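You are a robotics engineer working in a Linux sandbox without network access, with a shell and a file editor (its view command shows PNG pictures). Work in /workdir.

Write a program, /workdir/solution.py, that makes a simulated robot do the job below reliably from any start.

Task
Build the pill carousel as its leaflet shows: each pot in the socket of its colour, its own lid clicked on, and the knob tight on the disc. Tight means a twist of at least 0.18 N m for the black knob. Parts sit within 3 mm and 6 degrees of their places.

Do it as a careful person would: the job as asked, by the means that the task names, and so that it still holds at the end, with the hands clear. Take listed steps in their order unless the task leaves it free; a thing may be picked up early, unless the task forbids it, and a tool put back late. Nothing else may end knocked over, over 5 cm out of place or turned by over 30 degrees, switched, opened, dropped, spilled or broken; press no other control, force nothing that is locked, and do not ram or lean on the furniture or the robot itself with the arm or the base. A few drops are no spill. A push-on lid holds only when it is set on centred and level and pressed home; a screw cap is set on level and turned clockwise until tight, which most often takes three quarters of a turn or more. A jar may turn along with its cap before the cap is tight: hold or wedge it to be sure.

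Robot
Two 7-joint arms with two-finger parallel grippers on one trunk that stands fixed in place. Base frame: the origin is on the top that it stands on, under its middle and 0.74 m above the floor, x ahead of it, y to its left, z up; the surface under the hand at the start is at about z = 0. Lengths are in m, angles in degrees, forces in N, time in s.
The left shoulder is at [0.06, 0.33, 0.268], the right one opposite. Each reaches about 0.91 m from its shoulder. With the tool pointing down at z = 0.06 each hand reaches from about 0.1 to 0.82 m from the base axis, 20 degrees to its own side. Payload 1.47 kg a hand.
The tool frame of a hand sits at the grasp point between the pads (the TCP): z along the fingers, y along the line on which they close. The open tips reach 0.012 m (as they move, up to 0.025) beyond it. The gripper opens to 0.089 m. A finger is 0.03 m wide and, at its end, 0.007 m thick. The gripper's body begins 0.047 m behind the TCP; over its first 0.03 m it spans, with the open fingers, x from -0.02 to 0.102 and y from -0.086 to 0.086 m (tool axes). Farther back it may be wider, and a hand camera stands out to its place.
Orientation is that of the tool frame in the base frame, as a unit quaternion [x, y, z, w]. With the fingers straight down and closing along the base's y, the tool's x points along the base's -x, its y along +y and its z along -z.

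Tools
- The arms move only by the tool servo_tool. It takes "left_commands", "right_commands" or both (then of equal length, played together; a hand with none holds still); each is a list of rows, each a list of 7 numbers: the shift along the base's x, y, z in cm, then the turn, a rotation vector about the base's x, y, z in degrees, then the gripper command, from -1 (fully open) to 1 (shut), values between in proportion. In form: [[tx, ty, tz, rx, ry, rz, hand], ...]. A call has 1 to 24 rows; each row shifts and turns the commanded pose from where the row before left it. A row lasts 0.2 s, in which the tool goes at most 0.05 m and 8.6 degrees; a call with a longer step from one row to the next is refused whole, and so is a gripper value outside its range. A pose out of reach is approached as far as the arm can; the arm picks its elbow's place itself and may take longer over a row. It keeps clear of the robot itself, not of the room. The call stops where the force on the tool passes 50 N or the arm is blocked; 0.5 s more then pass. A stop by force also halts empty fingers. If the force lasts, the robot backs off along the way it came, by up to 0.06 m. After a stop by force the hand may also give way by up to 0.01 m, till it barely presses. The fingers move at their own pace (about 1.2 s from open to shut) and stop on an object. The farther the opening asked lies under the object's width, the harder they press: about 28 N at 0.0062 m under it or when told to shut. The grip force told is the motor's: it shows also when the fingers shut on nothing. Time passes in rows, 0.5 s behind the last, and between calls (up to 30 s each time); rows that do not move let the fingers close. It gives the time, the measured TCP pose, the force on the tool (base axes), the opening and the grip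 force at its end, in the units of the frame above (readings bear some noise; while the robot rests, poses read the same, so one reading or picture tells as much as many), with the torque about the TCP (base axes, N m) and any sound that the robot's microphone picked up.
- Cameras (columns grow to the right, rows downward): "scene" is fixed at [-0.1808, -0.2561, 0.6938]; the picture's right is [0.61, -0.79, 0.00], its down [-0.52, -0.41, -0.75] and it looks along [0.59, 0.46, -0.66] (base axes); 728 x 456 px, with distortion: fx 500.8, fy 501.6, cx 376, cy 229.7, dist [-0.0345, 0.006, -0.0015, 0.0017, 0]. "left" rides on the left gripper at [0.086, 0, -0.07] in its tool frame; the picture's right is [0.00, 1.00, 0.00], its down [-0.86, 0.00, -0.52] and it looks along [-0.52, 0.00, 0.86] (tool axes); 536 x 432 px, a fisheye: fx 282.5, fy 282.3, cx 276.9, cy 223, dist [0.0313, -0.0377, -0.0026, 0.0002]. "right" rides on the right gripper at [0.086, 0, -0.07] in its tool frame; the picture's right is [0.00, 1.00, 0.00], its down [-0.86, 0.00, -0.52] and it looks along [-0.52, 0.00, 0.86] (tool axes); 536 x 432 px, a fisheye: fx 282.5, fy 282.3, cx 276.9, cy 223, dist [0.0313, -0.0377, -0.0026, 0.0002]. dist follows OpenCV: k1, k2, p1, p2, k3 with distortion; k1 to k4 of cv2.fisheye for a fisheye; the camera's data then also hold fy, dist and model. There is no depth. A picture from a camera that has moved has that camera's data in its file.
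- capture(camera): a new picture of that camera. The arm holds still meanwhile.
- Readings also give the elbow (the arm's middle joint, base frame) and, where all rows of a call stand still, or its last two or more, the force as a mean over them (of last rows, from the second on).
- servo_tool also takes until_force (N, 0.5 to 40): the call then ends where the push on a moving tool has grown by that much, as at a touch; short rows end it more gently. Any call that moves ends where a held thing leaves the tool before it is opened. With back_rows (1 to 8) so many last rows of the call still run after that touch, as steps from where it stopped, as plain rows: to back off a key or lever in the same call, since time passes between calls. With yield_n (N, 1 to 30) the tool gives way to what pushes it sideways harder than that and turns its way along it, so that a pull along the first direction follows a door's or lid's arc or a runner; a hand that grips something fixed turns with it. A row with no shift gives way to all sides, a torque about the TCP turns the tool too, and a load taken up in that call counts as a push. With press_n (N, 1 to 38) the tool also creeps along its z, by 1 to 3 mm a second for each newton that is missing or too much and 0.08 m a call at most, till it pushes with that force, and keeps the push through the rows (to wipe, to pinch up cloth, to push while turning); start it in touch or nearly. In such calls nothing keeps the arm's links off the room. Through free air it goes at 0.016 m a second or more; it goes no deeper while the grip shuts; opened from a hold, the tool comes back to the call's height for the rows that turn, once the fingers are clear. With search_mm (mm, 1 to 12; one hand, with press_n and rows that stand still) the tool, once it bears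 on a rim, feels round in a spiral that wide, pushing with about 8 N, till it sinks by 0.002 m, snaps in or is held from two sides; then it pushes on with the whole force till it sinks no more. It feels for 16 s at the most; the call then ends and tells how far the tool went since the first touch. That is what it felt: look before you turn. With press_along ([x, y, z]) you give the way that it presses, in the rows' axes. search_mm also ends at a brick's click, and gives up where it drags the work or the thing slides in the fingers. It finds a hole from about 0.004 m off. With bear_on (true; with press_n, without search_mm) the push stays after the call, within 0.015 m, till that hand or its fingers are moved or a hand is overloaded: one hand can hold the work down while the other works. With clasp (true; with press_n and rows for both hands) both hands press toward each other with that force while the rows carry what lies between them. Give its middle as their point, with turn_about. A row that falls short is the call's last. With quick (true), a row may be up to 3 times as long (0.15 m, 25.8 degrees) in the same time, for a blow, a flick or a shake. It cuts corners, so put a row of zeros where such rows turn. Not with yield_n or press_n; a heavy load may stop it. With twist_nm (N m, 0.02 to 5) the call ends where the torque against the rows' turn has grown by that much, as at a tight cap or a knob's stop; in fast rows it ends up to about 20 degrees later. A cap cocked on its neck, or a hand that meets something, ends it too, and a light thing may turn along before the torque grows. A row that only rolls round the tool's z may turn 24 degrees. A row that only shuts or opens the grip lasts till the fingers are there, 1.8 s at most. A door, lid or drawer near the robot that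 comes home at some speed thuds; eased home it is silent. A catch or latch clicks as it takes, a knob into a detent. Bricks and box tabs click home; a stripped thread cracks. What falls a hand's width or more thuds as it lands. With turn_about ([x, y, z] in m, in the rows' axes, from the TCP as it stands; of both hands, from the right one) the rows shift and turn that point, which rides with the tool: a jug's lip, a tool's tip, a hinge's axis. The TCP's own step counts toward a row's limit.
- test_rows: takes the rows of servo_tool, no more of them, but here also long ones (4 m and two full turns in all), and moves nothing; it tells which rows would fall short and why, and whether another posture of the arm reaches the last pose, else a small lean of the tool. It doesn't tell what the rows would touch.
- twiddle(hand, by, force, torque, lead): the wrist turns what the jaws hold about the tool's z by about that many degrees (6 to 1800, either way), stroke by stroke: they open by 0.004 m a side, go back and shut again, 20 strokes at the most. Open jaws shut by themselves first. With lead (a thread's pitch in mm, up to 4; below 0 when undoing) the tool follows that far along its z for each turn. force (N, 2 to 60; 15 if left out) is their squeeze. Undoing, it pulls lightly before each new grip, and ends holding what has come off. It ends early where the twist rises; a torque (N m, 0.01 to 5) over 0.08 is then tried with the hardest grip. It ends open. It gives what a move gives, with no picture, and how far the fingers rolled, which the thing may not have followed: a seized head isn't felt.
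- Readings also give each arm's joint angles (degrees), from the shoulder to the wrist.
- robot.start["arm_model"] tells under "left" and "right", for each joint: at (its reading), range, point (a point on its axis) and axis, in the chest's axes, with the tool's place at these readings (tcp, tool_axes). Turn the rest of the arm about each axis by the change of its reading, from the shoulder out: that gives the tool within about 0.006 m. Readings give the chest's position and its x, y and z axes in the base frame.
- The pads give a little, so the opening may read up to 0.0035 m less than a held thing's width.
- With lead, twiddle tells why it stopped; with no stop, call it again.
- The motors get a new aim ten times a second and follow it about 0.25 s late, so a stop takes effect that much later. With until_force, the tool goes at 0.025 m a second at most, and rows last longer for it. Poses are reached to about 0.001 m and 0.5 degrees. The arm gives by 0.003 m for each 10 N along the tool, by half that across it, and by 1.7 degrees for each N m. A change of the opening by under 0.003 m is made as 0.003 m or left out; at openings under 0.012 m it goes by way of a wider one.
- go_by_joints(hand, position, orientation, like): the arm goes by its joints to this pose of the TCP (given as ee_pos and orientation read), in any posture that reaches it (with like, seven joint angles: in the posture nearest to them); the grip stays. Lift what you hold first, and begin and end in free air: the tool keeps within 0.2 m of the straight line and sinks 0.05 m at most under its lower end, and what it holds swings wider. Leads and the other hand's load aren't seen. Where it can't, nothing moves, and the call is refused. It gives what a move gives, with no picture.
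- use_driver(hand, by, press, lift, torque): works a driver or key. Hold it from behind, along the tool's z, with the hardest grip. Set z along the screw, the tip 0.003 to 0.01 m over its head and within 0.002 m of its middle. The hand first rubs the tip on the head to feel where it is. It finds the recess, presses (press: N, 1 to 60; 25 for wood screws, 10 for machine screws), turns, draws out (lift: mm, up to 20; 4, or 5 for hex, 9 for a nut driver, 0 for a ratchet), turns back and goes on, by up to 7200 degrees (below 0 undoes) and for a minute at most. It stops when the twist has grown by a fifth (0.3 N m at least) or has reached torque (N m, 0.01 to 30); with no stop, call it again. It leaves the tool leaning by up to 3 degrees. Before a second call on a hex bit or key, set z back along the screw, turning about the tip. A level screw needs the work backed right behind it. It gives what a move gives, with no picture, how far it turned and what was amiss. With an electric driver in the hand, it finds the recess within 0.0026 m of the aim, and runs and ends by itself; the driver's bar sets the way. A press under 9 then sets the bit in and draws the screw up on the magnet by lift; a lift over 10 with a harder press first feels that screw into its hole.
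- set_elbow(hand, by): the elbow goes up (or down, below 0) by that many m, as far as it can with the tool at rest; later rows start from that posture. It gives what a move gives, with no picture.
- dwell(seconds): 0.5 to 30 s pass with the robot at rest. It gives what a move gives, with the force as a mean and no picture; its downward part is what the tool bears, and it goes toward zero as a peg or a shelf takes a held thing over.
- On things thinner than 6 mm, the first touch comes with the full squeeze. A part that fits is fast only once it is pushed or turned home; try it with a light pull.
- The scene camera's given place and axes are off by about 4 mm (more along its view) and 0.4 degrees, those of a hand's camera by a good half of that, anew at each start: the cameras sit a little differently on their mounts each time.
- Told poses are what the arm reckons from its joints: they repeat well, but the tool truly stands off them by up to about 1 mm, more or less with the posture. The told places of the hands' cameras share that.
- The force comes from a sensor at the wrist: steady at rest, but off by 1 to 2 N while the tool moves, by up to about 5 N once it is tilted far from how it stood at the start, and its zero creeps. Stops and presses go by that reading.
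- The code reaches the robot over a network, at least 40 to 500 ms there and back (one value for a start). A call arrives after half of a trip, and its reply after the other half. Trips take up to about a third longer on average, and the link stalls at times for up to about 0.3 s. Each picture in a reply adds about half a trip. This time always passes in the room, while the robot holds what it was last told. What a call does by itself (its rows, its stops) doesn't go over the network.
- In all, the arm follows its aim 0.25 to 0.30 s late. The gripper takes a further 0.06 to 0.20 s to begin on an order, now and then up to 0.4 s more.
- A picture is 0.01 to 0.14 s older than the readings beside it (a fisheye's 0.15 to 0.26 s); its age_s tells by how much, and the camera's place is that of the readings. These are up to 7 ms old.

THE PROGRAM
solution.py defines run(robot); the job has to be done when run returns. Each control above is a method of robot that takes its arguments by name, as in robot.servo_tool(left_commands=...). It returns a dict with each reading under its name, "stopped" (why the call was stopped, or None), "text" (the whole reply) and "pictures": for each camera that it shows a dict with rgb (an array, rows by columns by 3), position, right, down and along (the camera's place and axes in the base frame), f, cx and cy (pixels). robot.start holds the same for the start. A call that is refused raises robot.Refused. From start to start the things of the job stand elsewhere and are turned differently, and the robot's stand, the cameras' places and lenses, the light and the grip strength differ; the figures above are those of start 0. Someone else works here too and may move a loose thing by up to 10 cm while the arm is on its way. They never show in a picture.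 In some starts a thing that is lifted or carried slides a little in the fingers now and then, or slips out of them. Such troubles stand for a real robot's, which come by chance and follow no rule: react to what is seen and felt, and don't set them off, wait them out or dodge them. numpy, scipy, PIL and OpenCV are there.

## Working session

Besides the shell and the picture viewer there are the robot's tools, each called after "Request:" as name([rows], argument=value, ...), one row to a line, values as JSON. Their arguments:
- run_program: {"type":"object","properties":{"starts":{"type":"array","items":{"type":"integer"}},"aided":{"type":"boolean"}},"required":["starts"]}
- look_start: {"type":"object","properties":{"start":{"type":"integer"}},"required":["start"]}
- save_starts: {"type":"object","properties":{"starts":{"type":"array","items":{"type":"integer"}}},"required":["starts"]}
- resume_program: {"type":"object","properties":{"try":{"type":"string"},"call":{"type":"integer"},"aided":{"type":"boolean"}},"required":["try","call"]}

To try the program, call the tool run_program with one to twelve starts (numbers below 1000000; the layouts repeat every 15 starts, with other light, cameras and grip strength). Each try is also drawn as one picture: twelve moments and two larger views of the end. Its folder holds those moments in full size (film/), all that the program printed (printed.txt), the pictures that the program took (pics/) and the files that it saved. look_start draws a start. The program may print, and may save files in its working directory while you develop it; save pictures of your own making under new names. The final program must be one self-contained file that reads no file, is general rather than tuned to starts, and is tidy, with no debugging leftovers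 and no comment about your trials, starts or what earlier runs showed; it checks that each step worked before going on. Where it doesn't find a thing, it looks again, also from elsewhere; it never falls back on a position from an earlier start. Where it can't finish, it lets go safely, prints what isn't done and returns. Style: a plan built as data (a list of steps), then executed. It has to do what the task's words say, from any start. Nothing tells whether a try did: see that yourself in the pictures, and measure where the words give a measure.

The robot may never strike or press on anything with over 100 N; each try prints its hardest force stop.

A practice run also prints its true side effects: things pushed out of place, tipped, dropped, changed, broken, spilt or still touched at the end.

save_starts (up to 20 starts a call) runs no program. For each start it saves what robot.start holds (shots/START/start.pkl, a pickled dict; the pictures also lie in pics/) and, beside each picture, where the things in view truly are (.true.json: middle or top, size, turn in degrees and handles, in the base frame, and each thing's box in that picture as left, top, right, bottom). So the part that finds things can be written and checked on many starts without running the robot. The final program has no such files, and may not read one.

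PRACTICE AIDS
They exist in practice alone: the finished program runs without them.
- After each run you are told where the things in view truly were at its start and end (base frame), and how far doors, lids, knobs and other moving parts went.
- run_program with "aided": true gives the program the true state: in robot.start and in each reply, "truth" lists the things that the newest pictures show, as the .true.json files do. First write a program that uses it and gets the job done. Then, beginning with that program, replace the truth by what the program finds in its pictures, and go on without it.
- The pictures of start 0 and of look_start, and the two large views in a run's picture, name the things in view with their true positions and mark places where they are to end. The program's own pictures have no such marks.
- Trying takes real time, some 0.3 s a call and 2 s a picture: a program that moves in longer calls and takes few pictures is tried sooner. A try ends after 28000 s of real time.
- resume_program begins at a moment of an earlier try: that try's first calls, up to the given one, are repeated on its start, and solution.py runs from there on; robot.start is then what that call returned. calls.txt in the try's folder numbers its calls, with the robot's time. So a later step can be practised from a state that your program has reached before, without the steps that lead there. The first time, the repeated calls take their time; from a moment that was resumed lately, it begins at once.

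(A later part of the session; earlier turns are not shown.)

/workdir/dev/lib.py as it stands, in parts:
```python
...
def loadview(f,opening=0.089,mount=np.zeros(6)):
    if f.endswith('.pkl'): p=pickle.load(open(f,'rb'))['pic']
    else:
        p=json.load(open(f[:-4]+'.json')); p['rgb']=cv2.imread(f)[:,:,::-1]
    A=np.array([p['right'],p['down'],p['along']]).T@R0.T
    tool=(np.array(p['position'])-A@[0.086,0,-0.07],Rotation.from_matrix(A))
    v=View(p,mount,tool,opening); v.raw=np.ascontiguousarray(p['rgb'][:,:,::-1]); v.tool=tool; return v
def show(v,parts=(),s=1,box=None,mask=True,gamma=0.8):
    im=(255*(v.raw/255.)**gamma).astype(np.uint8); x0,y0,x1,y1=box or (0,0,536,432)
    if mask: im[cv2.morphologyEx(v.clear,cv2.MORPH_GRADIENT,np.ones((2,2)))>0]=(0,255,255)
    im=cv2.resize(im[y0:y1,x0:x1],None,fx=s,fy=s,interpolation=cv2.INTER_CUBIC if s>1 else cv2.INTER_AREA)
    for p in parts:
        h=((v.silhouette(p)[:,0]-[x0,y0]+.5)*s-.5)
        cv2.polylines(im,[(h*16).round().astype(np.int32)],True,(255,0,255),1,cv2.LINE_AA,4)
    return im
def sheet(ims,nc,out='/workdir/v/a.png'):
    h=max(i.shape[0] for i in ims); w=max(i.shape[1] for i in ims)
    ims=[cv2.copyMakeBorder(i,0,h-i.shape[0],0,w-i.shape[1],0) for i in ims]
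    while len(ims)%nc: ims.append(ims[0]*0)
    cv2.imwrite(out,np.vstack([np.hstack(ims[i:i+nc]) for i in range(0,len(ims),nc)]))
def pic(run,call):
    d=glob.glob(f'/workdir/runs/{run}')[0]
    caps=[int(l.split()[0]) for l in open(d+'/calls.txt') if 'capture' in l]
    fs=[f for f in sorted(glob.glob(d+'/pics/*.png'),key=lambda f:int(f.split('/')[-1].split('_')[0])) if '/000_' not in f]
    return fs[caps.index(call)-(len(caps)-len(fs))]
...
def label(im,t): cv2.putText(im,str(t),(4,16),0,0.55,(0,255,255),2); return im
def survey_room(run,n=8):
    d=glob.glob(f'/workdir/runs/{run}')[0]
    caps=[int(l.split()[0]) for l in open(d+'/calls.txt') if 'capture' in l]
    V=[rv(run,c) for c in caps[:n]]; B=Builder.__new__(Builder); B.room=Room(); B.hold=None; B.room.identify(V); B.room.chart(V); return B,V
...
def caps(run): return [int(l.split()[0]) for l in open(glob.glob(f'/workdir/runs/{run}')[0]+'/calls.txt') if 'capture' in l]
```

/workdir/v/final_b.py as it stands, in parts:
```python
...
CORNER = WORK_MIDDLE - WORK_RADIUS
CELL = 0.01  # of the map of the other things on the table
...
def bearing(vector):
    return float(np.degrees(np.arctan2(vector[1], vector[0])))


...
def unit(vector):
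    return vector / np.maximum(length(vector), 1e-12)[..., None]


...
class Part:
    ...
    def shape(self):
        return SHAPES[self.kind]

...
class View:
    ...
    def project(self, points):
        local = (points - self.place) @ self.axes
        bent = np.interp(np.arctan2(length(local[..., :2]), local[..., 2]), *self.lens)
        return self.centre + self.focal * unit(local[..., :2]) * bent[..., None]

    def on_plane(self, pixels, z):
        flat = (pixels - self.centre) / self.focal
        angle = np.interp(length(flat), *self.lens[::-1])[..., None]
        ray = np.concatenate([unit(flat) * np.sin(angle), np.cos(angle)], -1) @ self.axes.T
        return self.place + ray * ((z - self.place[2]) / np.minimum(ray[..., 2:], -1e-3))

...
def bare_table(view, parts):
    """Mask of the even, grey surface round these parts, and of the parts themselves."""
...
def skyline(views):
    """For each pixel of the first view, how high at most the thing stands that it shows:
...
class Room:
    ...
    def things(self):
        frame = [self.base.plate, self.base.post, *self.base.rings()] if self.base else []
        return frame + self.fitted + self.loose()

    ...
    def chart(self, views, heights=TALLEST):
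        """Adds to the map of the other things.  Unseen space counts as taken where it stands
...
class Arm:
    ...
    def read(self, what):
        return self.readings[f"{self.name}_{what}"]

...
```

```bash
cd /workdir; cat src/90_dev.py; cat mk.sh; head -20 runs/033_start137/calls.txt; grep -n "left the tool" runs/033_start137/calls.txt; ls runs/033_start137/pics | head; cat dev/lib.py
```

```text
# ================================================================ development hooks
import pickle as _pk, time as _tm, traceback as _tb
_LOG = open("log.txt", "w")
np.set_printoptions(precision=4, suppress=True, linewidth=200)
_D = {"depth": 0, "calls": 0, "t": 0.0}
def _say(*a): print("%6.1f #%d" % (_D["t"], _D["calls"]), " " * _D["depth"], *a, file=_LOG, flush=True)
def _short(x):
    if isinstance(x, Part): return f"{x}@{None if x.foot is None else x.foot.round(4)}"
    if isinstance(x, np.ndarray): return str(x.round(4)) if x.size < 12 else "arr"
    if isinstance(x, (float, np.floating)): return "%.4f" % x
    if isinstance(x, (bool, np.bool_, int, str, type(None))): return str(x)
    if isinstance(x, Arm): return x.name
    return type(x).__name__
def _wrap(cls, name, after=None, pre=True):
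    f = getattr(cls, name)
    def g(self, *a, **k):
        args = ",".join(_short(x) for x in a)
        if pre: _say(">", name, args)
        _D["depth"] += 1
        try: r = f(self, *a, **k)
        except Exception as e:
            _D["depth"] -= 1; _say("!", name, repr(e)[:200]); raise
        _D["depth"] -= 1
        if r is not None or after or not pre: _say("<", name, "" if pre else args, "=", _short(r), after(self, r, *a) if after else "")
        return r
    setattr(cls, name, g)
for _n in "survey gauge search pick grasp set_down move_base aim lower recover look_at_base park seat fit_lid screw_on inspect lifts_pot let_go".split():
    _wrap(Builder, _n)
def _true(p):
    return _T.get({"pot": f"{p.colour} pill pot", "lid": f"{p.colour} pot lid", "disc": "grey locking disc"}.get(p.kind))
_wrap(Builder, "measure", None, False)
_wrap(Builder, "touch_top", None, False)
_wrap(Arm, "twist", None, False)
_wrap(Builder, "study", lambda s, r, p, *a: (f"middle {p.middle} tilt {p.tilt:.0f} az {bearing(p.axes[:, 2]):.0f}" if r else "") + f" TRUE {_true(p)}", False)
_wrap(Builder, "measure_base", lambda s, r, *a: f"{s.room.base.foot[:2]} {s.room.base.turn:.2f}", False)
_wrap(Builder, "measure_hold", lambda s, r, *a: f"{s.hold.part.kind} {s.hold.foot * 1e3} pitch {s.hold.pitch:.1f}", False)
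_wrap(Builder, "approach", lambda s, r, ranked: "" if r is None else "%s %s J%s" % ([(i, round(float(c), 1)) for i, (c, p) in enumerate(ranked) if (p[-1] == r).all()][:1], s.arm.to_polar(r).round(3), np.round(s.arm.read("joint angles")).astype(int)), False)
def attempt(words, skill, *a):
    try: skill(*a)
    except Exception as e:
        m = str(e).split("hand): ")[-1]
        print(f"#{_D['calls']} {words.replace('the ', '')[:22]}: {'fake' if 'FAKE' in m else 'SLIP' if 'left the tool' in m else m[:60]}", end="; ")
        _D["fails"] = _D.get("fails", 0) + ("left the tool" not in str(e))
        if _D["fails"] > _FAULT["fails"]: raise SystemExit("too many failures")
        if not isinstance(e, Trouble): _say(_tb.format_exc()); raise SystemExit(_tb.format_exc()[-500:])
        return False
    return True
_like = likelihood
def likelihood(v, p, k):
    r = _like(v, p, k); _say("  likely %.2f tilt %.0f" % (r, p.tilt)); return r
_FAULT = {"p": 0.0, "left": 99, "calls": 1500, "late": 0.3, "fails": 7}
_RNG = np.random.default_rng()
import json as _js
_look = Arm.look
def _look2(s):
    v = _look(s)
    with open("views.jsonl", "a") as f: print(_js.dumps(dict(call=_D["calls"], pos=s.read("ee_pos"), quat=s.read("orientation"), w=s.read("gripper_width"), force=s.read("finger_force"), mount=s.mount.tolist(), truth=_T)), file=f)
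    return v
Arm.look = _look2
_fit = fit
def fit(*a, **k):
    r = _fit(*a, **k); _say("  fit", (r[0] * 1e3).round(2), "%.2f" % r[1]); return r
_T = {}
class _Spy:
    def __init__(s, r): s.r = r; s.start = r.start; s.Refused = r.Refused
    def __getattr__(s, name):
        def f(**k):
            _D["calls"] += 1
            if _D["calls"] > _FAULT["calls"]: raise SystemExit("call limit")
            rows = k.get("left_commands", [])
            try:
                if name == "servo_tool" and len(k) == 1 and len(rows) > 5 and _D.get("force", 0) > 8 and _D["w"] > 0.02 and length(np.sum(rows, 0)[:2]) > 8 and _FAULT["left"] > 0 and _RNG.random() < _FAULT["p"]:
                    _FAULT["left"] -= 1
                    n = int(_RNG.uniform(_FAULT["late"], 1.0) * (len(rows) - 3))
                    s.r.servo_tool(left_commands=rows[:n] + [r[:6] + [r[6] - 0.5] for r in rows[n:n + 3]])
                    st = s.r.servo_tool(left_commands=[[0] * 6 + [rows[0][6]]]); _D["calls"] += 1
                    st["stopped"] = "FAKE the held thing left the tool"
                else: st = getattr(s.r, name)(**k)
                _D["force"], _D["w"] = st.get("left_finger_force", _D.get("force", 0)), st.get("left_gripper_width", _D.get("w", 0))
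            except s.Refused as e: _say("  .", name, "REFUSED", e); raise
            _D["t"] = st.get("t", _D["t"])
            h = k.get("hand") or ("right" if "right_commands" in k else "left")
            ex = [l[:230] for l in st["text"].split("\n") if not l.startswith(("left_", "right_", "chest", "t:", "left joints", "right joints", "truth"))]
            if name == "capture":
                ch = []
                for t in st.get("truth") or []:
                    now = (t["centre"], t.get("tilt"), t["yaw"] if "base" in t["name"] else "")
                    if _T.setdefault(t["name"], now) != now: ch.append(f"{t['name']} {now[0]} {now[1]} {now[2]}")
                    _T[t["name"]] = now
                _say("  . capture", "TRUTH " + "; ".join(ch) if ch else "")
            elif name == "test_rows":
                if "fall short" in st["text"]: _say("  . test", " | ".join(ex)[:300])
            else: _say("  .", name[:5], len(k.get(h + "_commands", [])), {a: b for a, b in k.items() if "commands" not in a} or "", st[h + "_ee_pos"], "F", st[h + "_contact_force"], "Tz", st[h + "_ft_torque"][2], "w", st[h + "_gripper_width"], st[h + "_finger_force"], "ez", st[h + "_elbow"][2], " | ".join(ex))
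            return st
        return f
_run = run
def run(robot):
    t0 = _tm.time()
    try: _run(_Spy(robot))
    except SystemExit as e: print(e)
    except Exception: _say(_tb.format_exc()); print(_tb.format_exc()[-600:])
    print("sim %.0f s, real %.0f s, cpu %.0f, calls %d" % (_D["t"], _tm.time() - t0, _tm.process_time(), _D["calls"]))
#!/bin/sh
cd /workdir; if [ "$1" = final ]; then cat src/[0-8]*.py > solution.py; else cat src/[0-8]*.py src/90_dev.py $1 > solution.py; fi; python3 -m py_compile solution.py && wc -l solution.py
1 0.2 s test_rows
2 3.9 s servo_tool
3 7.2 s go_by_joints
4 7.7 s test_rows
5 11.4 s servo_tool
6 11.7 s test_rows
7 14.3 s servo_tool
8 14.6 s capture
9 15.1 s test_rows
10 17.4 s servo_tool
11 17.6 s capture
12 18.1 s test_rows
13 20.4 s servo_tool
14 20.7 s capture
15 21.2 s test_rows
16 23.5 s servo_tool
17 23.9 s capture
18 24.4 s test_rows
19 26.7 s servo_tool
20 27.0 s capture
000_left.json
000_left.png
000_right.json
000_right.png
000_scene.json
000_scene.png
010_left.json
010_left.png
013_left.json
013_left.png
import glob,json,pickle,sys,time,types
sys.path.insert(0,'/workdir/dev')
S=types.ModuleType('sol'); sys.modules['sol']=S
_src=''.join(open(f).read() for f in sorted(glob.glob('/workdir/src/[0-8]*.py')))
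open('/tmp/sol_all.py','w').write(_src)
exec(compile(_src,'/tmp/sol_all.py','exec'),S.__dict__)
globals().update({k:v for k,v in S.__dict__.items() if not k.startswith('__')})
from lay import truth
np.set_printoptions(precision=4,suppress=True,linewidth=160)
R0=np.array([[0,1,0],[-0.8563,0,-0.5165],[-0.5165,0,0.8563]]).T
def loadview(f,opening=0.089,mount=np.zeros(6)):
    if f.endswith('.pkl'): p=pickle.load(open(f,'rb'))['pic']
    else:
        p=json.load(open(f[:-4]+'.json')); p['rgb']=cv2.imread(f)[:,:,::-1]
    A=np.array([p['right'],p['down'],p['along']]).T@R0.T
    tool=(np.array(p['position'])-A@[0.086,0,-0.07],Rotation.from_matrix(A))
    v=View(p,mount,tool,opening); v.raw=np.ascontiguousarray(p['rgb'][:,:,::-1]); v.tool=tool; return v
def show(v,parts=(),s=1,box=None,mask=True,gamma=0.8):
    im=(255*(v.raw/255.)**gamma).astype(np.uint8); x0,y0,x1,y1=box or (0,0,536,432)
    if mask: im[cv2.morphologyEx(v.clear,cv2.MORPH_GRADIENT,np.ones((2,2)))>0]=(0,255,255)
    im=cv2.resize(im[y0:y1,x0:x1],None,fx=s,fy=s,interpolation=cv2.INTER_CUBIC if s>1 else cv2.INTER_AREA)
    for p in parts:
        h=((v.silhouette(p)[:,0]-[x0,y0]+.5)*s-.5)
        cv2.polylines(im,[(h*16).round().astype(np.int32)],True,(255,0,255),1,cv2.LINE_AA,4)
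    return im
def sheet(ims,nc,out='/workdir/v/a.png'):
    h=max(i.shape[0] for i in ims); w=max(i.shape[1] for i in ims)
    ims=[cv2.copyMakeBorder(i,0,h-i.shape[0],0,w-i.shape[1],0) for i in ims]
    while len(ims)%nc: ims.append(ims[0]*0)
    cv2.imwrite(out,np.vstack([np.hstack(ims[i:i+nc]) for i in range(0,len(ims),nc)]))
def pic(run,call):
    d=glob.glob(f'/workdir/runs/{run}')[0]
    caps=[int(l.split()[0]) for l in open(d+'/calls.txt') if 'capture' in l]
    fs=[f for f in sorted(glob.glob(d+'/pics/*.png'),key=lambda f:int(f.split('/')[-1].split('_')[0])) if '/000_' not in f]
    return fs[caps.index(call)-(len(caps)-len(fs))]
def rv(run,call,opening=None):
    d=glob.glob(f'/workdir/runs/{run}')[0]; f=pic(run,call)
    try: m={j['call']:j for j in map(json.loads,open(d+'/views.jsonl'))}[call]
    except Exception: return loadview(f,opening or 0.035)
    p=json.load(open(f[:-4]+'.json')); p['rgb']=cv2.imread(f)[:,:,::-1]
    tool=(np.array(m['pos']),Rotation.from_quat(m['quat']))
    v=View(p,np.array(m['mount']),tool,m['w']); v.raw=np.ascontiguousarray(p['rgb'][:,:,::-1]); v.tool=tool; v.meta=m; return v
def label(im,t): cv2.putText(im,str(t),(4,16),0,0.55,(0,255,255),2); return im
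def survey_room(run,n=8):
    d=glob.glob(f'/workdir/runs/{run}')[0]
    caps=[int(l.split()[0]) for l in open(d+'/calls.txt') if 'capture' in l]
    V=[rv(run,c) for c in caps[:n]]; B=Builder.__new__(Builder); B.room=Room(); B.hold=None; B.room.identify(V); B.room.chart(V); return B,V
def mapim(H,P,s=5):
    im=cv2.applyColorMap((np.clip(H/0.27,0,1)*255).astype(np.uint8),cv2.COLORMAP_JET); im[H<0.005]=255
    im=cv2.resize(im,None,fx=s,fy=s,interpolation=0)
    for p in P: cv2.circle(im,tuple((((p.foot[:2]-CORNER)/CELL+.5)*s).astype(int)),int(p.shape.radius/CELL*s),(0,0,0),1)
    return np.ascontiguousarray(im[::-1])
def caps(run): return [int(l.split()[0]) for l in open(glob.glob(f'/workdir/runs/{run}')[0]+'/calls.txt') if 'capture' in l]
```

```bash
cd /workdir/dev; cat > /tmp/b1.py <<'E'
from lib import *
run='033_start137'
cs=caps(run)
ims=[]
for c in cs:
    f=pic(run,c); 
    v=loadview(f,0.035)
    p=v.project(np.array([[0.2,0.0,0.03]]))[0]
    if 20<p[0]<516 and 20<p[1]<412:
        d=np.linalg.norm(v.tool[0]-[0.2,0,0.03])
        print(c,f[-14:],p.round(),v.tool[0].round(3),round(d,2))
E
python3 -c "import sys; sys.path.insert(0,'.'); exec(open('/tmp/b1.py').read())" | awk '{printf "%s ", $1} END{print ""}'
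```

```text
11 14 17 20 23 26 29 45 69 83 103 111 140 148 190 205 238 247 249 251 277 279 281 306 313 351 353 355 358 365 380 402 430 474 476 478 481 508 511 546 556 
```

Request:
look_start(start=137)

```text
t: 0.0
left_ee_pos: [0.0684, 0.7304, 0.3585]
left_orientation: [0.0, 1.0, 0.0, 0.0]
left_contact_force: [0.0, 0.0, 0.0]
left_ft_torque: [0.0, 0.0, 0.0]
left_gripper_width: 0.0888
left_finger_force: 0.1
left_joint angles: [-87.3, -14.8, -1.3, 110.9, -0.3, 83.9, 91.5]
left_elbow: [0.0581, 0.306, 0.5652]
right_ee_pos: [0.5494, -0.3297, 0.216]
right_orientation: [0.0, 1.0, 0.0, 0.0]
right_contact_force: [0.0, 0.0, 0.0]
right_ft_torque: [0.0, 0.0, 0.0]
right_gripper_width: 0.0888
right_finger_force: 0.1
right_joint angles: [104.8, -39.9, -88.0, 111.0, -41.6, 75.2, -149.9]
right_elbow: [0.1591, -0.4971, 0.4941]
chest position: [0.0001, -0.0, 0.2679]
chest axes: [[1.0, 0.0, 0.0], [0.0, 1.0, 0.0], [0.0, 0.0, 1.0]]
pictures: runs/034_start137/pics/000_scene.png, runs/034_start137/pics/000_right.png, runs/034_start137/pics/000_left.png
```

```bash
cd /workdir/dev; cat > /tmp/b1.py <<'E'
from lib import *
run='033_start137'
ims=[]
for c in [23,45,83,111,148,205,238,247,251,277,281,306,313,351,355,358,365,380,402,430,474,481,511,556]:
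    f=pic(run,c); 
    v=loadview(f,0.035)
    p=v.project(np.array([[0.2,0.0,0.03]]))[0].astype(int)
    x0=int(np.clip(p[0]-55,0,536-110)); y0=int(np.clip(p[1]-55,0,432-110))
    ims.append(label(show(v,s=2,box=(x0,y0,x0+110,y0+110),mask=False),c))
sheet(ims,6)
E
python3 -c "import sys; sys.path.insert(0,'.'); exec(open('/tmp/b1.py').read())"
```

```text
(no output)
```

View /workdir/v/a.png

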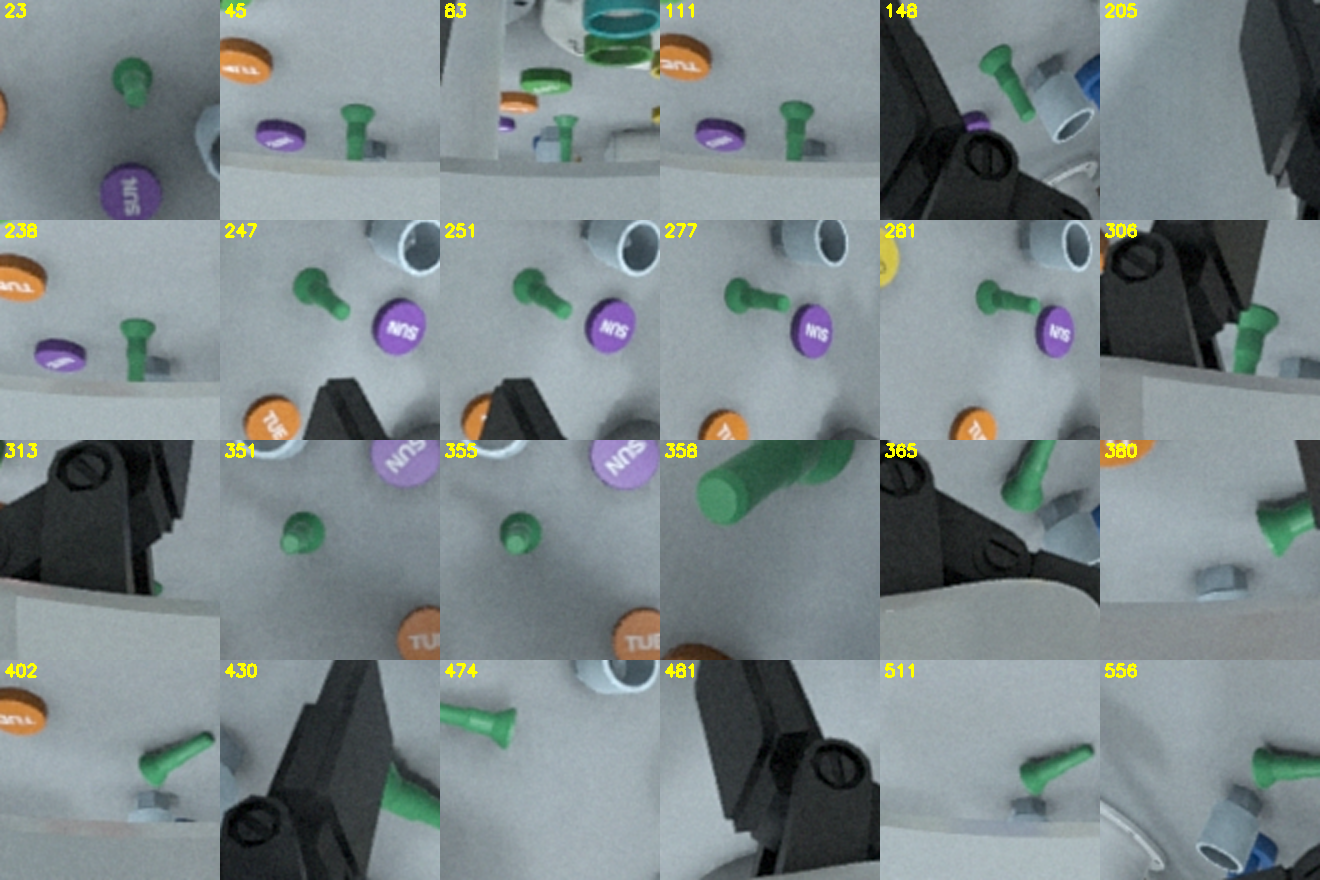

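View /workdir/runs/034_start137/pics/000_scene.png

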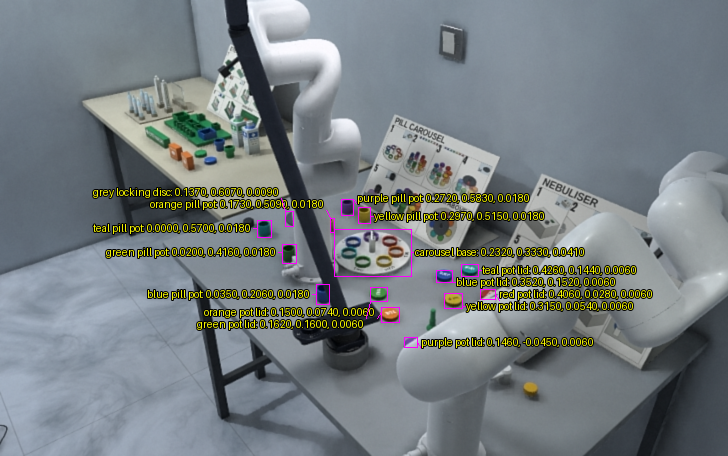

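```bash
cd /workdir/dev; sed -n 345,385p ../runs/033_start137/calls.txt | tr '\n' ';'; cat > /tmp/b1.py <<'E'
from lib import *
run='033_start137'
ims=[]
for c in [c for c in caps(run) if 350<c<385]:
    f=pic(run,c); 
    v=loadview(f,0.035)
    x,y,z=v.tool[1].as_matrix().T
    print(c,v.tool[0],bearing(y)+90,np.degrees(np.arctan2(x[2],-z[2])))
    ims.append(label(show(v,s=0.8,mask=False),c))
sheet(ims,3)
E
python3 -c "import sys; sys.path.insert(0,'.'); exec(open('/tmp/b1.py').read())"
```

```text
345 597.1 s servo_tool;346 598.6 s servo_tool;347 600.2 s servo_tool;348 600.6 s test_rows;349 603.9 s servo_tool;350 605.8 s servo_tool;351 606.1 s capture;352 607.8 s servo_tool;353 608.1 s capture;354 609.9 s servo_tool;355 610.2 s capture;356 612.4 s test_rows;357 615.8 s servo_tool;358 616.1 s capture;359 616.7 s test_rows;360 620.6 s servo_tool;361 622.9 s servo_tool;362 624.8 s servo_tool;363 625.2 s test_rows;364 628.5 s servo_tool;365 628.8 s capture;366 631.1 s servo_tool;367 633.5 s servo_tool;368 634.7 s servo_tool;369 636.4 s servo_tool;370 636.8 s test_rows;371 638.4 s servo_tool;372 639.5 s servo_tool;373 641.6 s servo_tool;374 643.1 s servo_tool;375 645.5 s servo_tool;376 646.7 s servo_tool;377 648.2 s servo_tool;378 648.8 s test_rows;379 652.3 s servo_tool;380 652.6 s capture;381 653.1 s test_rows;382 657.9 s servo_tool;383 660.1 s servo_tool;384 661.9 s servo_tool;385 662.3 s test_rows;351 [0.1717 0.0272 0.2693] 259.9286204179183 12.762972590815028
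353 [0.1773 0.0601 0.2696] 259.99386275705115 12.906535990790639
355 [0.2041 0.0218 0.2696] 259.9751126650966 12.89276089058297
358 [ 0.1472 -0.0475  0.0809] -17.306712982888385 0.007817008718140115
365 [0.285  0.2477 0.0952] 29.305572517215765 0.11019603656078804
380 [0.1637 0.1634 0.0814] 91.94386207305072 0.11485159226066496
```

View /workdir/v/a.png

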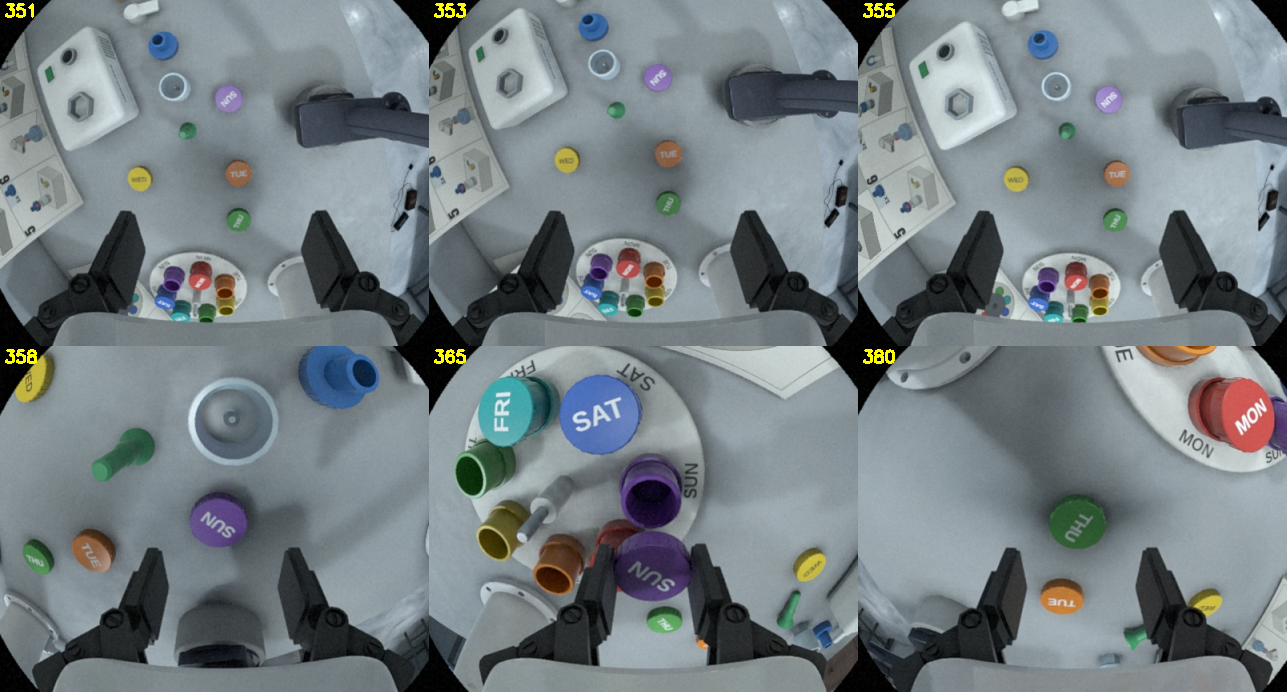

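```bash
cd /workdir; cat dev/cases.py; grep -n "def seen_through" -B2 -A75 src/20_vision.py
```

```text
from lib import *
import re
NAME=lambda p:{"pot": f"{p.colour} pill pot", "lid": f"{p.colour} pot lid", "disc": "grey locking disc"}.get(p.kind)
def loglines(run): return [l for l in open(f'/workdir/runs/{run}/log.txt') if re.match(r' *[\d.]+ #\d+',l)]
def room_at(run,call,without,room=None):
    log=[l for l in loglines(run) if int(l.split()[1][1:])<=call]
    b=[re.findall(r'-?[\d.]+',l.split('True')[1]) for l in log if '< measure_base' in l and 'True' in l][-1]
    m=[j for j in map(json.loads,open(f'/workdir/runs/{run}/views.jsonl')) if j['call']<=call][-1]
    room=room or Room(); room.set_base(Base(np.array([float(b[0]),float(b[1]),0]),float(b[2])))
    for p in room.parts.values():
        t=m['truth'].get(NAME(p))
        if str(p)==without: p.foot=None; target=p
        elif t and t[0][2]>0.025 and length(np.array(t[0][:2])-room.place(p)[:2])<0.005: room.fit(p)
        elif t: p.foot=np.array([*t[0][:2],0.])
    return room,target,m['truth'].get(NAME(target))
def studies(pat):
    for d in sorted(glob.glob(f'/workdir/runs/{pat}')):
        run=d.split('/')[-1]; n=0
        try: L=loglines(run); cs=caps(run); json.loads(open(d+'/views.jsonl').readline())['truth']
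        except Exception: continue
        if not any('> survey' in l for l in L[:3]): continue
        for l in L:
            if '< study' in l:
                call=int(l.split()[1][1:]); name=l.split('< study ')[1].split('@')[0]
                place=np.array([float(x) for x in l.split(',[')[1].split(']')[0].split()])
                ok='= True' in l; n+=not ok
                if ok or n<=4: yield run,call,name,place,ok,[c for c in cs if c<=call][-3:]
def full_room(run,upto=99999):
    """the room as the survey and the gauges up to a call left it"""
    L=loglines(run); cs=caps(run)
    g=[int(l.split()[1][1:]) for l in L if '< gauge' in l and 'True' in l]
    B,V=survey_room(run,cs.index(g[0])-2); r=B.room
    for c in g:
        if c<=upto: G=[rv(run,k) for k in cs[cs.index(c)-2:cs.index(c)+1]]; r.chart(G[:1],skyline(G))
    return r
def heightmap(r,s=4):
    H=((r.leeway<0)*np.arange(r.leeway.shape[2])).max(2)*CELL
    return mapim(H*0.27/0.39,r.things(),s)
def fake_builder(room):
    st={'left_ee_pos':[0.3,0.3,0.14],'left_orientation':[0,1,0,0],'left_joint angles':[0]*7,'left_gripper_width':0.089,'right_ee_pos':[0.34,-0.4,0.33],'right_orientation':[0,1,0,0],'right_joint angles':[0]*7,'right_gripper_width':0.089}
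    B=Builder(types.SimpleNamespace(start=st)); B.room=room; return B
355-
356-
357:def seen_through(view, parts, heights=TALLEST):
358-    """Which cells of the space over the table a view shows to hold nothing but these parts."""
359-    heights = np.where(view.clear, np.maximum(heights + 0.006, SMALL), TALLEST)
360-    heights = np.where(bare_table(view, parts), -CELL, heights).astype(np.float32)
361-    grid = ground_grid(CELL)
362-    return np.dstack([sample(TALLEST - heights, view.project(grid + z * UP)) > TALLEST - z
363-                      for z in np.arange(0.0, TALLEST - CELL / 2, CELL)])
```

```bash
cd /workdir; sed -n 1,120p src/20_vision.py; echo ......; sed -n 285,363p src/20_vision.py
```

```text
# ---------------------------------------------------------------- seeing

class View:
    """A picture of a hand camera, with the place from which it was taken."""

    def __init__(self, picture, mount, tool, opening):
        self.told = (np.array(picture["position"], float),
                     np.array([picture[key] for key in ("right", "down", "along")], float).T)
        self.focal = np.array([picture["f"], picture["fy"]])
        self.centre = np.array([picture["cx"], picture["cy"]])
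        angles = np.linspace(0.0, 1.25, 500)
        bent = angles * np.polyval([*picture["dist"][::-1], 1.0], angles ** 2)
        self.lens = np.r_[angles, np.pi], np.r_[bent, bent[-1] + 1.5]
        self.remount(mount)
        rgb = cv2.GaussianBlur(np.asarray(picture["rgb"], np.float32), (0, 0), 0.7)
        self.pixels = np.dstack(np.meshgrid(np.arange(rgb.shape[1]), np.arange(rgb.shape[0])))

        self.clear = (length((self.pixels - self.centre) / self.focal) < 1.06).astype(np.uint8)
        self.clear[:3] = self.clear[-26:] = self.clear[:, :3] = self.clear[:, -3:] = 0
        for block in hand_blocks(round(opening * 1000))[:-3]:
            corners = self.project(tool[0] + tool[1].apply(block)).round().astype(np.int32)
            cv2.fillConvexPoly(self.clear, cv2.convexHull(corners), 0)

        # The table is grey, and most of what is seen of the work space is table.
        ground = self.on_plane(self.pixels[::4, ::4], 0.0)[..., :2]
        table = (self.clear[::4, ::4] > 0) & (length(ground - WORK_MIDDLE) < 0.4)
        self.rgb = rgb / np.maximum(np.median(rgb[::4, ::4][table | (table.sum() < 500)], 0), 8)
        hue, saturation, value = cv2.split(cv2.cvtColor(self.rgb, cv2.COLOR_RGB2HSV))
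        self.hue, self.saturation = hue, saturation * value / (value + 0.08)
        self.light = np.log(self.rgb.mean(2) + 0.1)

    def remount(self, mount):
        """Corrects the camera's told place by a shift and a turn in its own axes."""
        place, axes = self.told
        self.place = place + axes @ mount[:3]
        self.axes = axes @ cv2.Rodrigues(np.array(mount[3:6]))[0]

    def project(self, points):
        local = (points - self.place) @ self.axes
        bent = np.interp(np.arctan2(length(local[..., :2]), local[..., 2]), *self.lens)
        return self.centre + self.focal * unit(local[..., :2]) * bent[..., None]

    def on_plane(self, pixels, z):
        flat = (pixels - self.centre) / self.focal
        angle = np.interp(length(flat), *self.lens[::-1])[..., None]
        ray = np.concatenate([unit(flat) * np.sin(angle), np.cos(angle)], -1) @ self.axes.T
        return self.place + ray * ((z - self.place[2]) / np.minimum(ray[..., 2:], -1e-3))

    def tint(self, colour):
        """How much each pixel looks like that colour."""
        if colour in HUES:
            width = 11.0 if HUES[colour] < 60 else 19.0
            return self.saturation * np.clip(1.5 - abs(wrap(self.hue - HUES[colour])) / width, 0, 1)
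        greyness = 0.0 if colour == "shade" else -self.saturation
        return (0.5 if colour == "white" else -0.5) * self.light + greyness

    def silhouette(self, part):
        return cv2.convexHull(self.project(part.points()).astype(np.float32))

    def cover(self, parts, margin):
        """Mask of the pixels that these parts take up, widened by a margin."""
        mask = np.zeros_like(self.clear)
        for part in parts:
            cv2.fillConvexPoly(mask, self.silhouette(part).round().astype(np.int32), 1)
        return cv2.dilate(mask, np.ones((2 * margin + 1,) * 2))

    def edges(self, part, others, window):
        """Points on a part's outline, and across each the nearest edge of the right sense.

        Gives the points (as weights on the part's own), the outline's normals, the edges'
        pixels and whether an edge was found at all."""
        points = part.points()
        pixels = self.project(points)
        loop = cv2.convexHull(pixels.astype(np.float32), returnPoints=False)[:, 0]
        first, second = loop, np.roll(loop, -1)
        along = np.r_[0.0, np.cumsum(length(pixels[second] - pixels[first]))]
        count = int(np.clip(along[-1] / 3.0, 16, 120))
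        marks = np.interp(np.arange(count) * along[-1] / count, along, np.arange(len(along)))
        first, second, share = first[marks.astype(int)], second[marks.astype(int)], marks % 1.0
        blend = np.zeros((count, len(points)))
        blend[np.arange(count), first], blend[np.arange(count), second] = 1.0 - share, share
        points, normals = blend @ points, unit(pixels[second] - pixels[first]) @ [[0, -1], [1, 0]]
        pixels = self.project(points)

        margin = 0.0 if part.colour in HUES else 3.0
        seen = (sample(self.clear, pixels + normals * (2 * margin - 3.0)) > 0) & (
            sample(self.clear, pixels - normals * 4.0) > 0)
        for other in others:
            beyond = 1.0 if other.colour == part.colour else -0.01  # like on like shows no edge
            seen &= other.meets(self.place, points + beyond * (points - self.place)) == 1.0
        blend, pixels, normals = blend[seen], pixels[seen], normals[seen]

        steps = np.arange(-window - 1.5, window + 1.51, 0.25)
        lines = pixels[:, None] + steps[:, None] * normals[:, None]
        tint, rgb = sample(self.tint(part.colour), lines), sample(self.rgb, lines, cv2.INTER_CUBIC)
        steps, slope = steps[6:-6], length(rgb[:, 7:-3] - rgb[:, 3:-7])
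        peak = (slope[:, 1:-1] >= slope[:, :-2]) & (slope[:, 1:-1] >= slope[:, 2:])
        worth = (peak * np.sqrt(slope[:, 1:-1]) * np.clip(tint[:, :-12] - tint[:, 12:], 0.0, 0.25))
        best = (worth * np.exp(-0.5 * (steps / window) ** 2)).argmax(1)
        found = worth[np.arange(len(best)), best] > 0.005
        return blend, normals, pixels + normals * steps[best, None], found


def sample(image, pixels, manner=cv2.INTER_LINEAR):
    """An image's values at any array of pixels; zero outside it."""
    flat = np.asarray(pixels, np.float32).reshape(-1, 2)
    grid = np.resize(flat, (len(flat) // 256 + 1, 256, 2))
    values = cv2.remap(image, grid, None, manner).reshape(-1, *image.shape[2:])
    return values[:len(flat)].reshape(*np.shape(pixels)[:-1], *image.shape[2:])


def fit(views, model, spread, others=(), windows=(7, 4, 2.5, 2), mount=None):
    """Fits the outlines of the parts model(change) to the edges in the views.

    spread tells how far each number of the change may be expected to go.  With a mount,
    its last six correct that.  Gives the change and the share of the outlines on an edge."""
    spread = np.array(spread, float)

......
def right_way_round(views, part, known):
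    ways = [part.posed(part.middle, lean_to(sign * part.axes[:, 2])) for sign in (1, -1)]
    return max(ways, key=lambda way: likelihood(views, way, known))


def likelihood(views, part, known):
    """How much speaks for a part's lying this way round and not the other."""
    if part.mouth.kind not in SHAPES:
        return -part.tilt
    mouth = part.mouth
    centre = mouth.points().mean(0)
    facing = {view: unit(view.place - centre) @ unit(centre - part.middle) for view in views}
    views = [view for view in views if facing[view] > 0.1]
    if not views:
        return 0.0
    _, share = fit(views, lambda c: [mouth.moved(c)], [0.001] * 3 + [0.03] * 3, known, (3, 2))
    return (share - 0.55) * max(facing.values())


def find_base(views):
    """The white plate that has the sockets' colours on it, turned to suit them; or None."""
    turns, best, most = np.arange(0.0, 360.0, 2.0), None, 0.5
    for plate, _ in sightings(views, [Part("plate", "white", np.zeros(3))])[:4]:
        votes = np.zeros(len(turns))
        for colour in COLOURS:
            sockets = np.array([Base(plate.foot, turn).socket(colour) for turn in turns])
            rings = sockets[:, None] + SHAPES["ring"].points[::4] * [0.93, 0.93, 1.0]
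            votes += np.max([sample(view.tint(colour), view.project(rings)).mean(1)
                             for view in views], axis=0)
        if votes.max() > most:
            best, most = Base(plate.foot, turns[votes.argmax()]), votes.max()
    return best


def bare_table(view, parts):
    """Mask of the even, grey surface round these parts, and of the parts themselves."""
    light = cv2.GaussianBlur(view.light, (0, 0), 1.0)
    rough = (length(np.dstack(np.gradient(light))) > 0.016) | (view.light < -0.8) | (
        cv2.blur(view.saturation, (5, 5)) > 0.13)
    even = 1 - cv2.dilate(cv2.medianBlur(rough.astype(np.uint8), 3), np.ones((3, 3)))
    known = view.cover(parts, 8)
    even = cv2.morphologyEx(even * view.clear * (1 - known), cv2.MORPH_OPEN, np.ones((7, 7)))
    count, labels = cv2.connectedComponents(even)
    beside = np.bincount(labels[cv2.dilate(known, np.ones((15, 15))) * even > 0], minlength=count)
    return ((beside > 0.2 * beside.max())[labels] | known) * view.clear


def skyline(views):
    """For each pixel of the first view, how high at most the thing stands that it shows:
    the height at which its fine detail agrees with that in the views taken close by."""
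    def pooled(image):
        return cv2.GaussianBlur(image, (0, 0), 2.0) + 0.5 * cv2.GaussianBlur(image, (0, 0), 7.0)

    details = [cv2.GaussianBlur(view.light, (0, 0), 1.0) - cv2.GaussianBlur(view.light, (0, 0), 3.0)
               for view in views]
    details = [detail / (abs(detail) + 0.03) for detail in details]
    first, levels, misses = views[0], np.arange(0.0, TALLEST, 0.005), []
    for z in levels:
        points, miss, count = first.on_plane(first.pixels[::2, ::2], z), 0.015, 0.015
        for view, detail in zip(views[1:], details[1:]):
            pixels = view.project(points)
            shown = sample(view.clear, pixels) * first.clear[::2, ::2]
            miss = miss + shown * abs(sample(detail, pixels) - details[0][::2, ::2])
            count = count + shown
        misses.append(pooled(miss) / pooled(count))
    sure = np.min(misses, 0) < 0.8 * np.median(misses, 0)
    heights = np.where(sure, levels[np.argmin(misses, 0)], 0.0).astype(np.float32)
    heights = cv2.dilate(cv2.medianBlur(heights, 5), np.ones((5, 5)))
    heights[~ndimage.binary_closing(sure, iterations=3)] = TALLEST
    return cv2.resize(heights, first.light.shape[::-1])


def seen_through(view, parts, heights=TALLEST):
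    """Which cells of the space over the table a view shows to hold nothing but these parts."""
    heights = np.where(view.clear, np.maximum(heights + 0.006, SMALL), TALLEST)
    heights = np.where(bare_table(view, parts), -CELL, heights).astype(np.float32)
    grid = ground_grid(CELL)
    return np.dstack([sample(TALLEST - heights, view.project(grid + z * UP)) > TALLEST - z
                      for z in np.arange(0.0, TALLEST - CELL / 2, CELL)])
```

```bash
cd /workdir/dev; cat > /tmp/b2.py <<'E'
from cases import *
run='033_start137'
cs=caps(run); print(cs[:16])
B,V=survey_room(run,8); r=B.room
def H(r):
    H=((r.leeway<0)*(np.arange(r.leeway.shape[2])+1)).max(2)
    xs=np.arange(0.13,0.31,0.01); ys=np.arange(0.07,-0.11,-0.01)
    print('    '+' '.join('%2d'%round(x*100) for x in xs))
    for y in ys: print('%3d '%round(y*100)+' '.join('%2s'%(H[int(round((y-CORNER[1])/CELL)),int(round((x-CORNER[0])/CELL))] or '.') for x in xs))
H(r)
ims=[]
for v,c in zip(V,cs):
    p=v.project(np.array([[0.215,0.0,0.03]]))[0].astype(int)
    if not(0<p[0]<536 and 0<p[1]<432): continue
    x0=int(np.clip(p[0]-55,0,536-110)); y0=int(np.clip(p[1]-55,0,432-110))
    m=bare_table(v,r.things())
    raw=v.raw.copy(); v.raw[m>0]=(v.raw[m>0]*[0.6,0.6,1.0]).astype(np.uint8)
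    ims.append(label(show(v,s=2,box=(x0,y0,x0+110,y0+110),mask=False),c)); v.raw=raw
sheet(ims,4)
E
python3 -c "import sys; sys.path.insert(0,'.'); exec(open('/tmp/b2.py').read())"
```

```text
[8, 11, 14, 17, 20, 23, 26, 29, 32, 34, 36, 39, 42, 45, 48, 50]
    13 14 15 16 17 18 19 20 21 22 23 24 25 26 27 28 29 30
  7  .  .  .  .  .  .  .  .  .  .  .  .  .  .  .  .  .  .
  6  .  .  .  .  .  .  .  .  .  .  .  .  .  .  .  .  .  .
  5  .  .  .  .  .  .  .  .  .  .  .  .  .  .  .  .  .  .
  4  .  .  .  .  .  .  .  .  .  .  .  .  .  .  .  .  .  .
  3  .  .  .  .  .  .  .  .  .  .  .  .  .  .  .  .  .  .
  2  .  .  .  .  .  .  .  .  .  .  .  .  .  .  .  .  .  .
  1  .  .  .  .  .  .  .  .  .  .  .  .  .  .  .  .  .  .
  0  .  .  .  .  .  .  .  1  4  5  5  .  .  .  .  .  .  .
 -1 28  .  .  .  .  .  .  3  5  8 10  .  .  .  .  .  .  .
 -2 28  .  .  .  .  .  .  1  4  9 11  .  .  .  .  .  .  .
 -3 28  .  .  .  .  .  .  .  3  7  .  .  .  .  .  .  .  .
 -4 28  .  .  .  .  .  .  .  .  .  .  .  .  .  .  .  . 12
 -5 28  . 28 28 28 28 28 28 28 28 28 28 28 28 28  . 16 13
 -6 28  . 28 28 28 28 28 28 28 28 28 28 28 28 28  2 12 24
 -7 28  . 28 28 28 28 28 28 28 28 28 28 28 28 24 26 28 28
 -8 28 28 28 28 28 28 28 28 28 28 28 28 28 28 28 28 28 28
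 -9 28 28 28 28 28 28 28 28 28 28 28 28 28 28 28 28 28 28
-10 28 28 28 28 28 28 28 28 28 28 28 28 28 28 28 28 28 28
```

View /workdir/v/a.png

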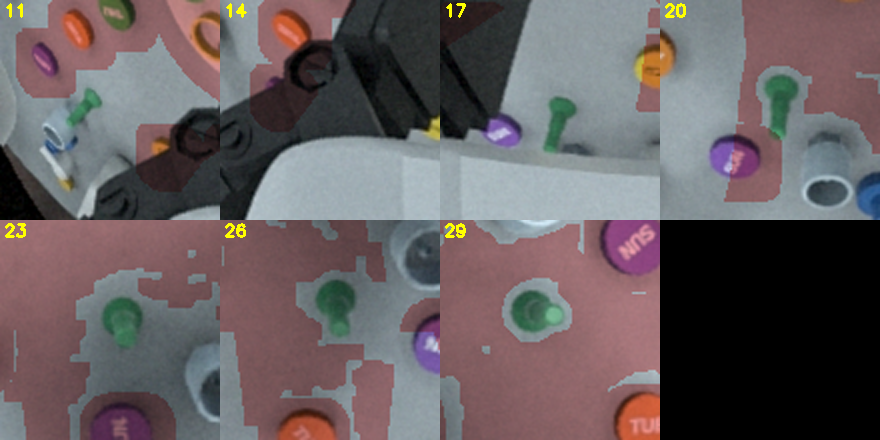

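```bash
cd /workdir/dev; grep -h -o '"name": "neb[^}]*}' ../shots/2/*.true.json ../shots/2/pics/*.true.json 2>/dev/null | sort -u | head -3; cat >> /tmp/b2.py <<'E'
for g in ([32,34,36],[351,353,355]):
    G=[rv(run,k,0.089) for k in g]; r.chart(G[:1],skyline(G))
H(r)
# triangulate the top of the baffle
def ray(v,p): return unit(v.on_plane(np.array([p],float),0.0)[0]-v.place)
def tri(obs):
    A=np.zeros((3,3)); b=np.zeros(3)
    for v,p in obs:
        d=ray(v,p); M=np.eye(3)-np.outer(d,d); A+=M; b+=M@v.place
    return np.linalg.solve(A,b)
a,b=rv(run,358),rv(run,351)
print('foot',a.on_plane(np.array([[137/0.8,(446-346)/0.8]]),0.0))
for z in (0.05,0.055,0.06,0.065): print(z,a.on_plane(np.array([[102/0.8,(469-346)/0.8]]),z))
pickle.dump(r,open('/tmp/r137.pkl','wb'))
E
python3 -c "import sys; sys.path.insert(0,'.'); exec(open('/tmp/b2.py').read())" | tail -24
```

```text
    13 14 15 16 17 18 19 20 21 22 23 24 25 26 27 28 29 30
  7  .  .  .  .  .  .  .  .  .  .  .  .  .  .  .  .  .  .
  6  .  .  .  .  .  .  .  .  .  .  .  .  .  .  .  .  .  .
  5  .  .  .  .  .  .  .  .  .  .  .  .  .  .  .  .  .  .
  4  .  .  .  .  .  .  .  .  .  .  .  .  .  .  .  .  .  .
  3  .  .  .  .  .  .  .  .  .  .  .  .  .  .  .  .  .  .
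  2  .  .  .  .  .  .  .  .  .  .  .  .  .  .  .  .  .  .
  1  .  .  .  .  .  .  .  .  .  .  .  .  .  .  .  .  .  .
  0  .  .  .  .  .  .  .  .  4  5  4  .  .  .  .  .  .  .
 -1  .  .  .  .  .  .  .  3  5  7  5  .  .  .  .  .  .  .
 -2  .  .  .  .  .  .  .  1  4  7  5  .  .  .  .  .  .  .
 -3  .  .  .  .  .  .  .  .  3  7  .  .  .  .  .  .  .  .
 -4  .  .  .  .  .  .  .  .  .  .  .  .  .  .  .  .  .  7
 -5  .  .  .  .  .  .  .  .  .  .  .  .  .  .  .  .  7  8
 -6  .  .  .  .  .  .  .  5  7  7  6  .  .  .  .  2  8  8
 -7  .  .  .  .  .  .  .  7  7  7  7  6  .  .  .  .  8  8
 -8  .  .  .  .  .  .  .  7  7  7  7  6  3  .  .  .  8  9
 -9  .  .  .  .  .  .  7  7  7  7  7  2  4  .  .  .  6  9
-10  .  .  .  .  .  .  .  7  7  7  6  3  .  .  .  .  4  8
foot [[ 0.2203 -0.0095  0.    ]]
0.05 [[ 0.2201 -0.0077  0.05  ]]
0.055 [[ 0.2205 -0.0109  0.055 ]]
0.06 [[ 0.221  -0.0142  0.06  ]]
0.065 [[ 0.2215 -0.0174  0.065 ]]
```

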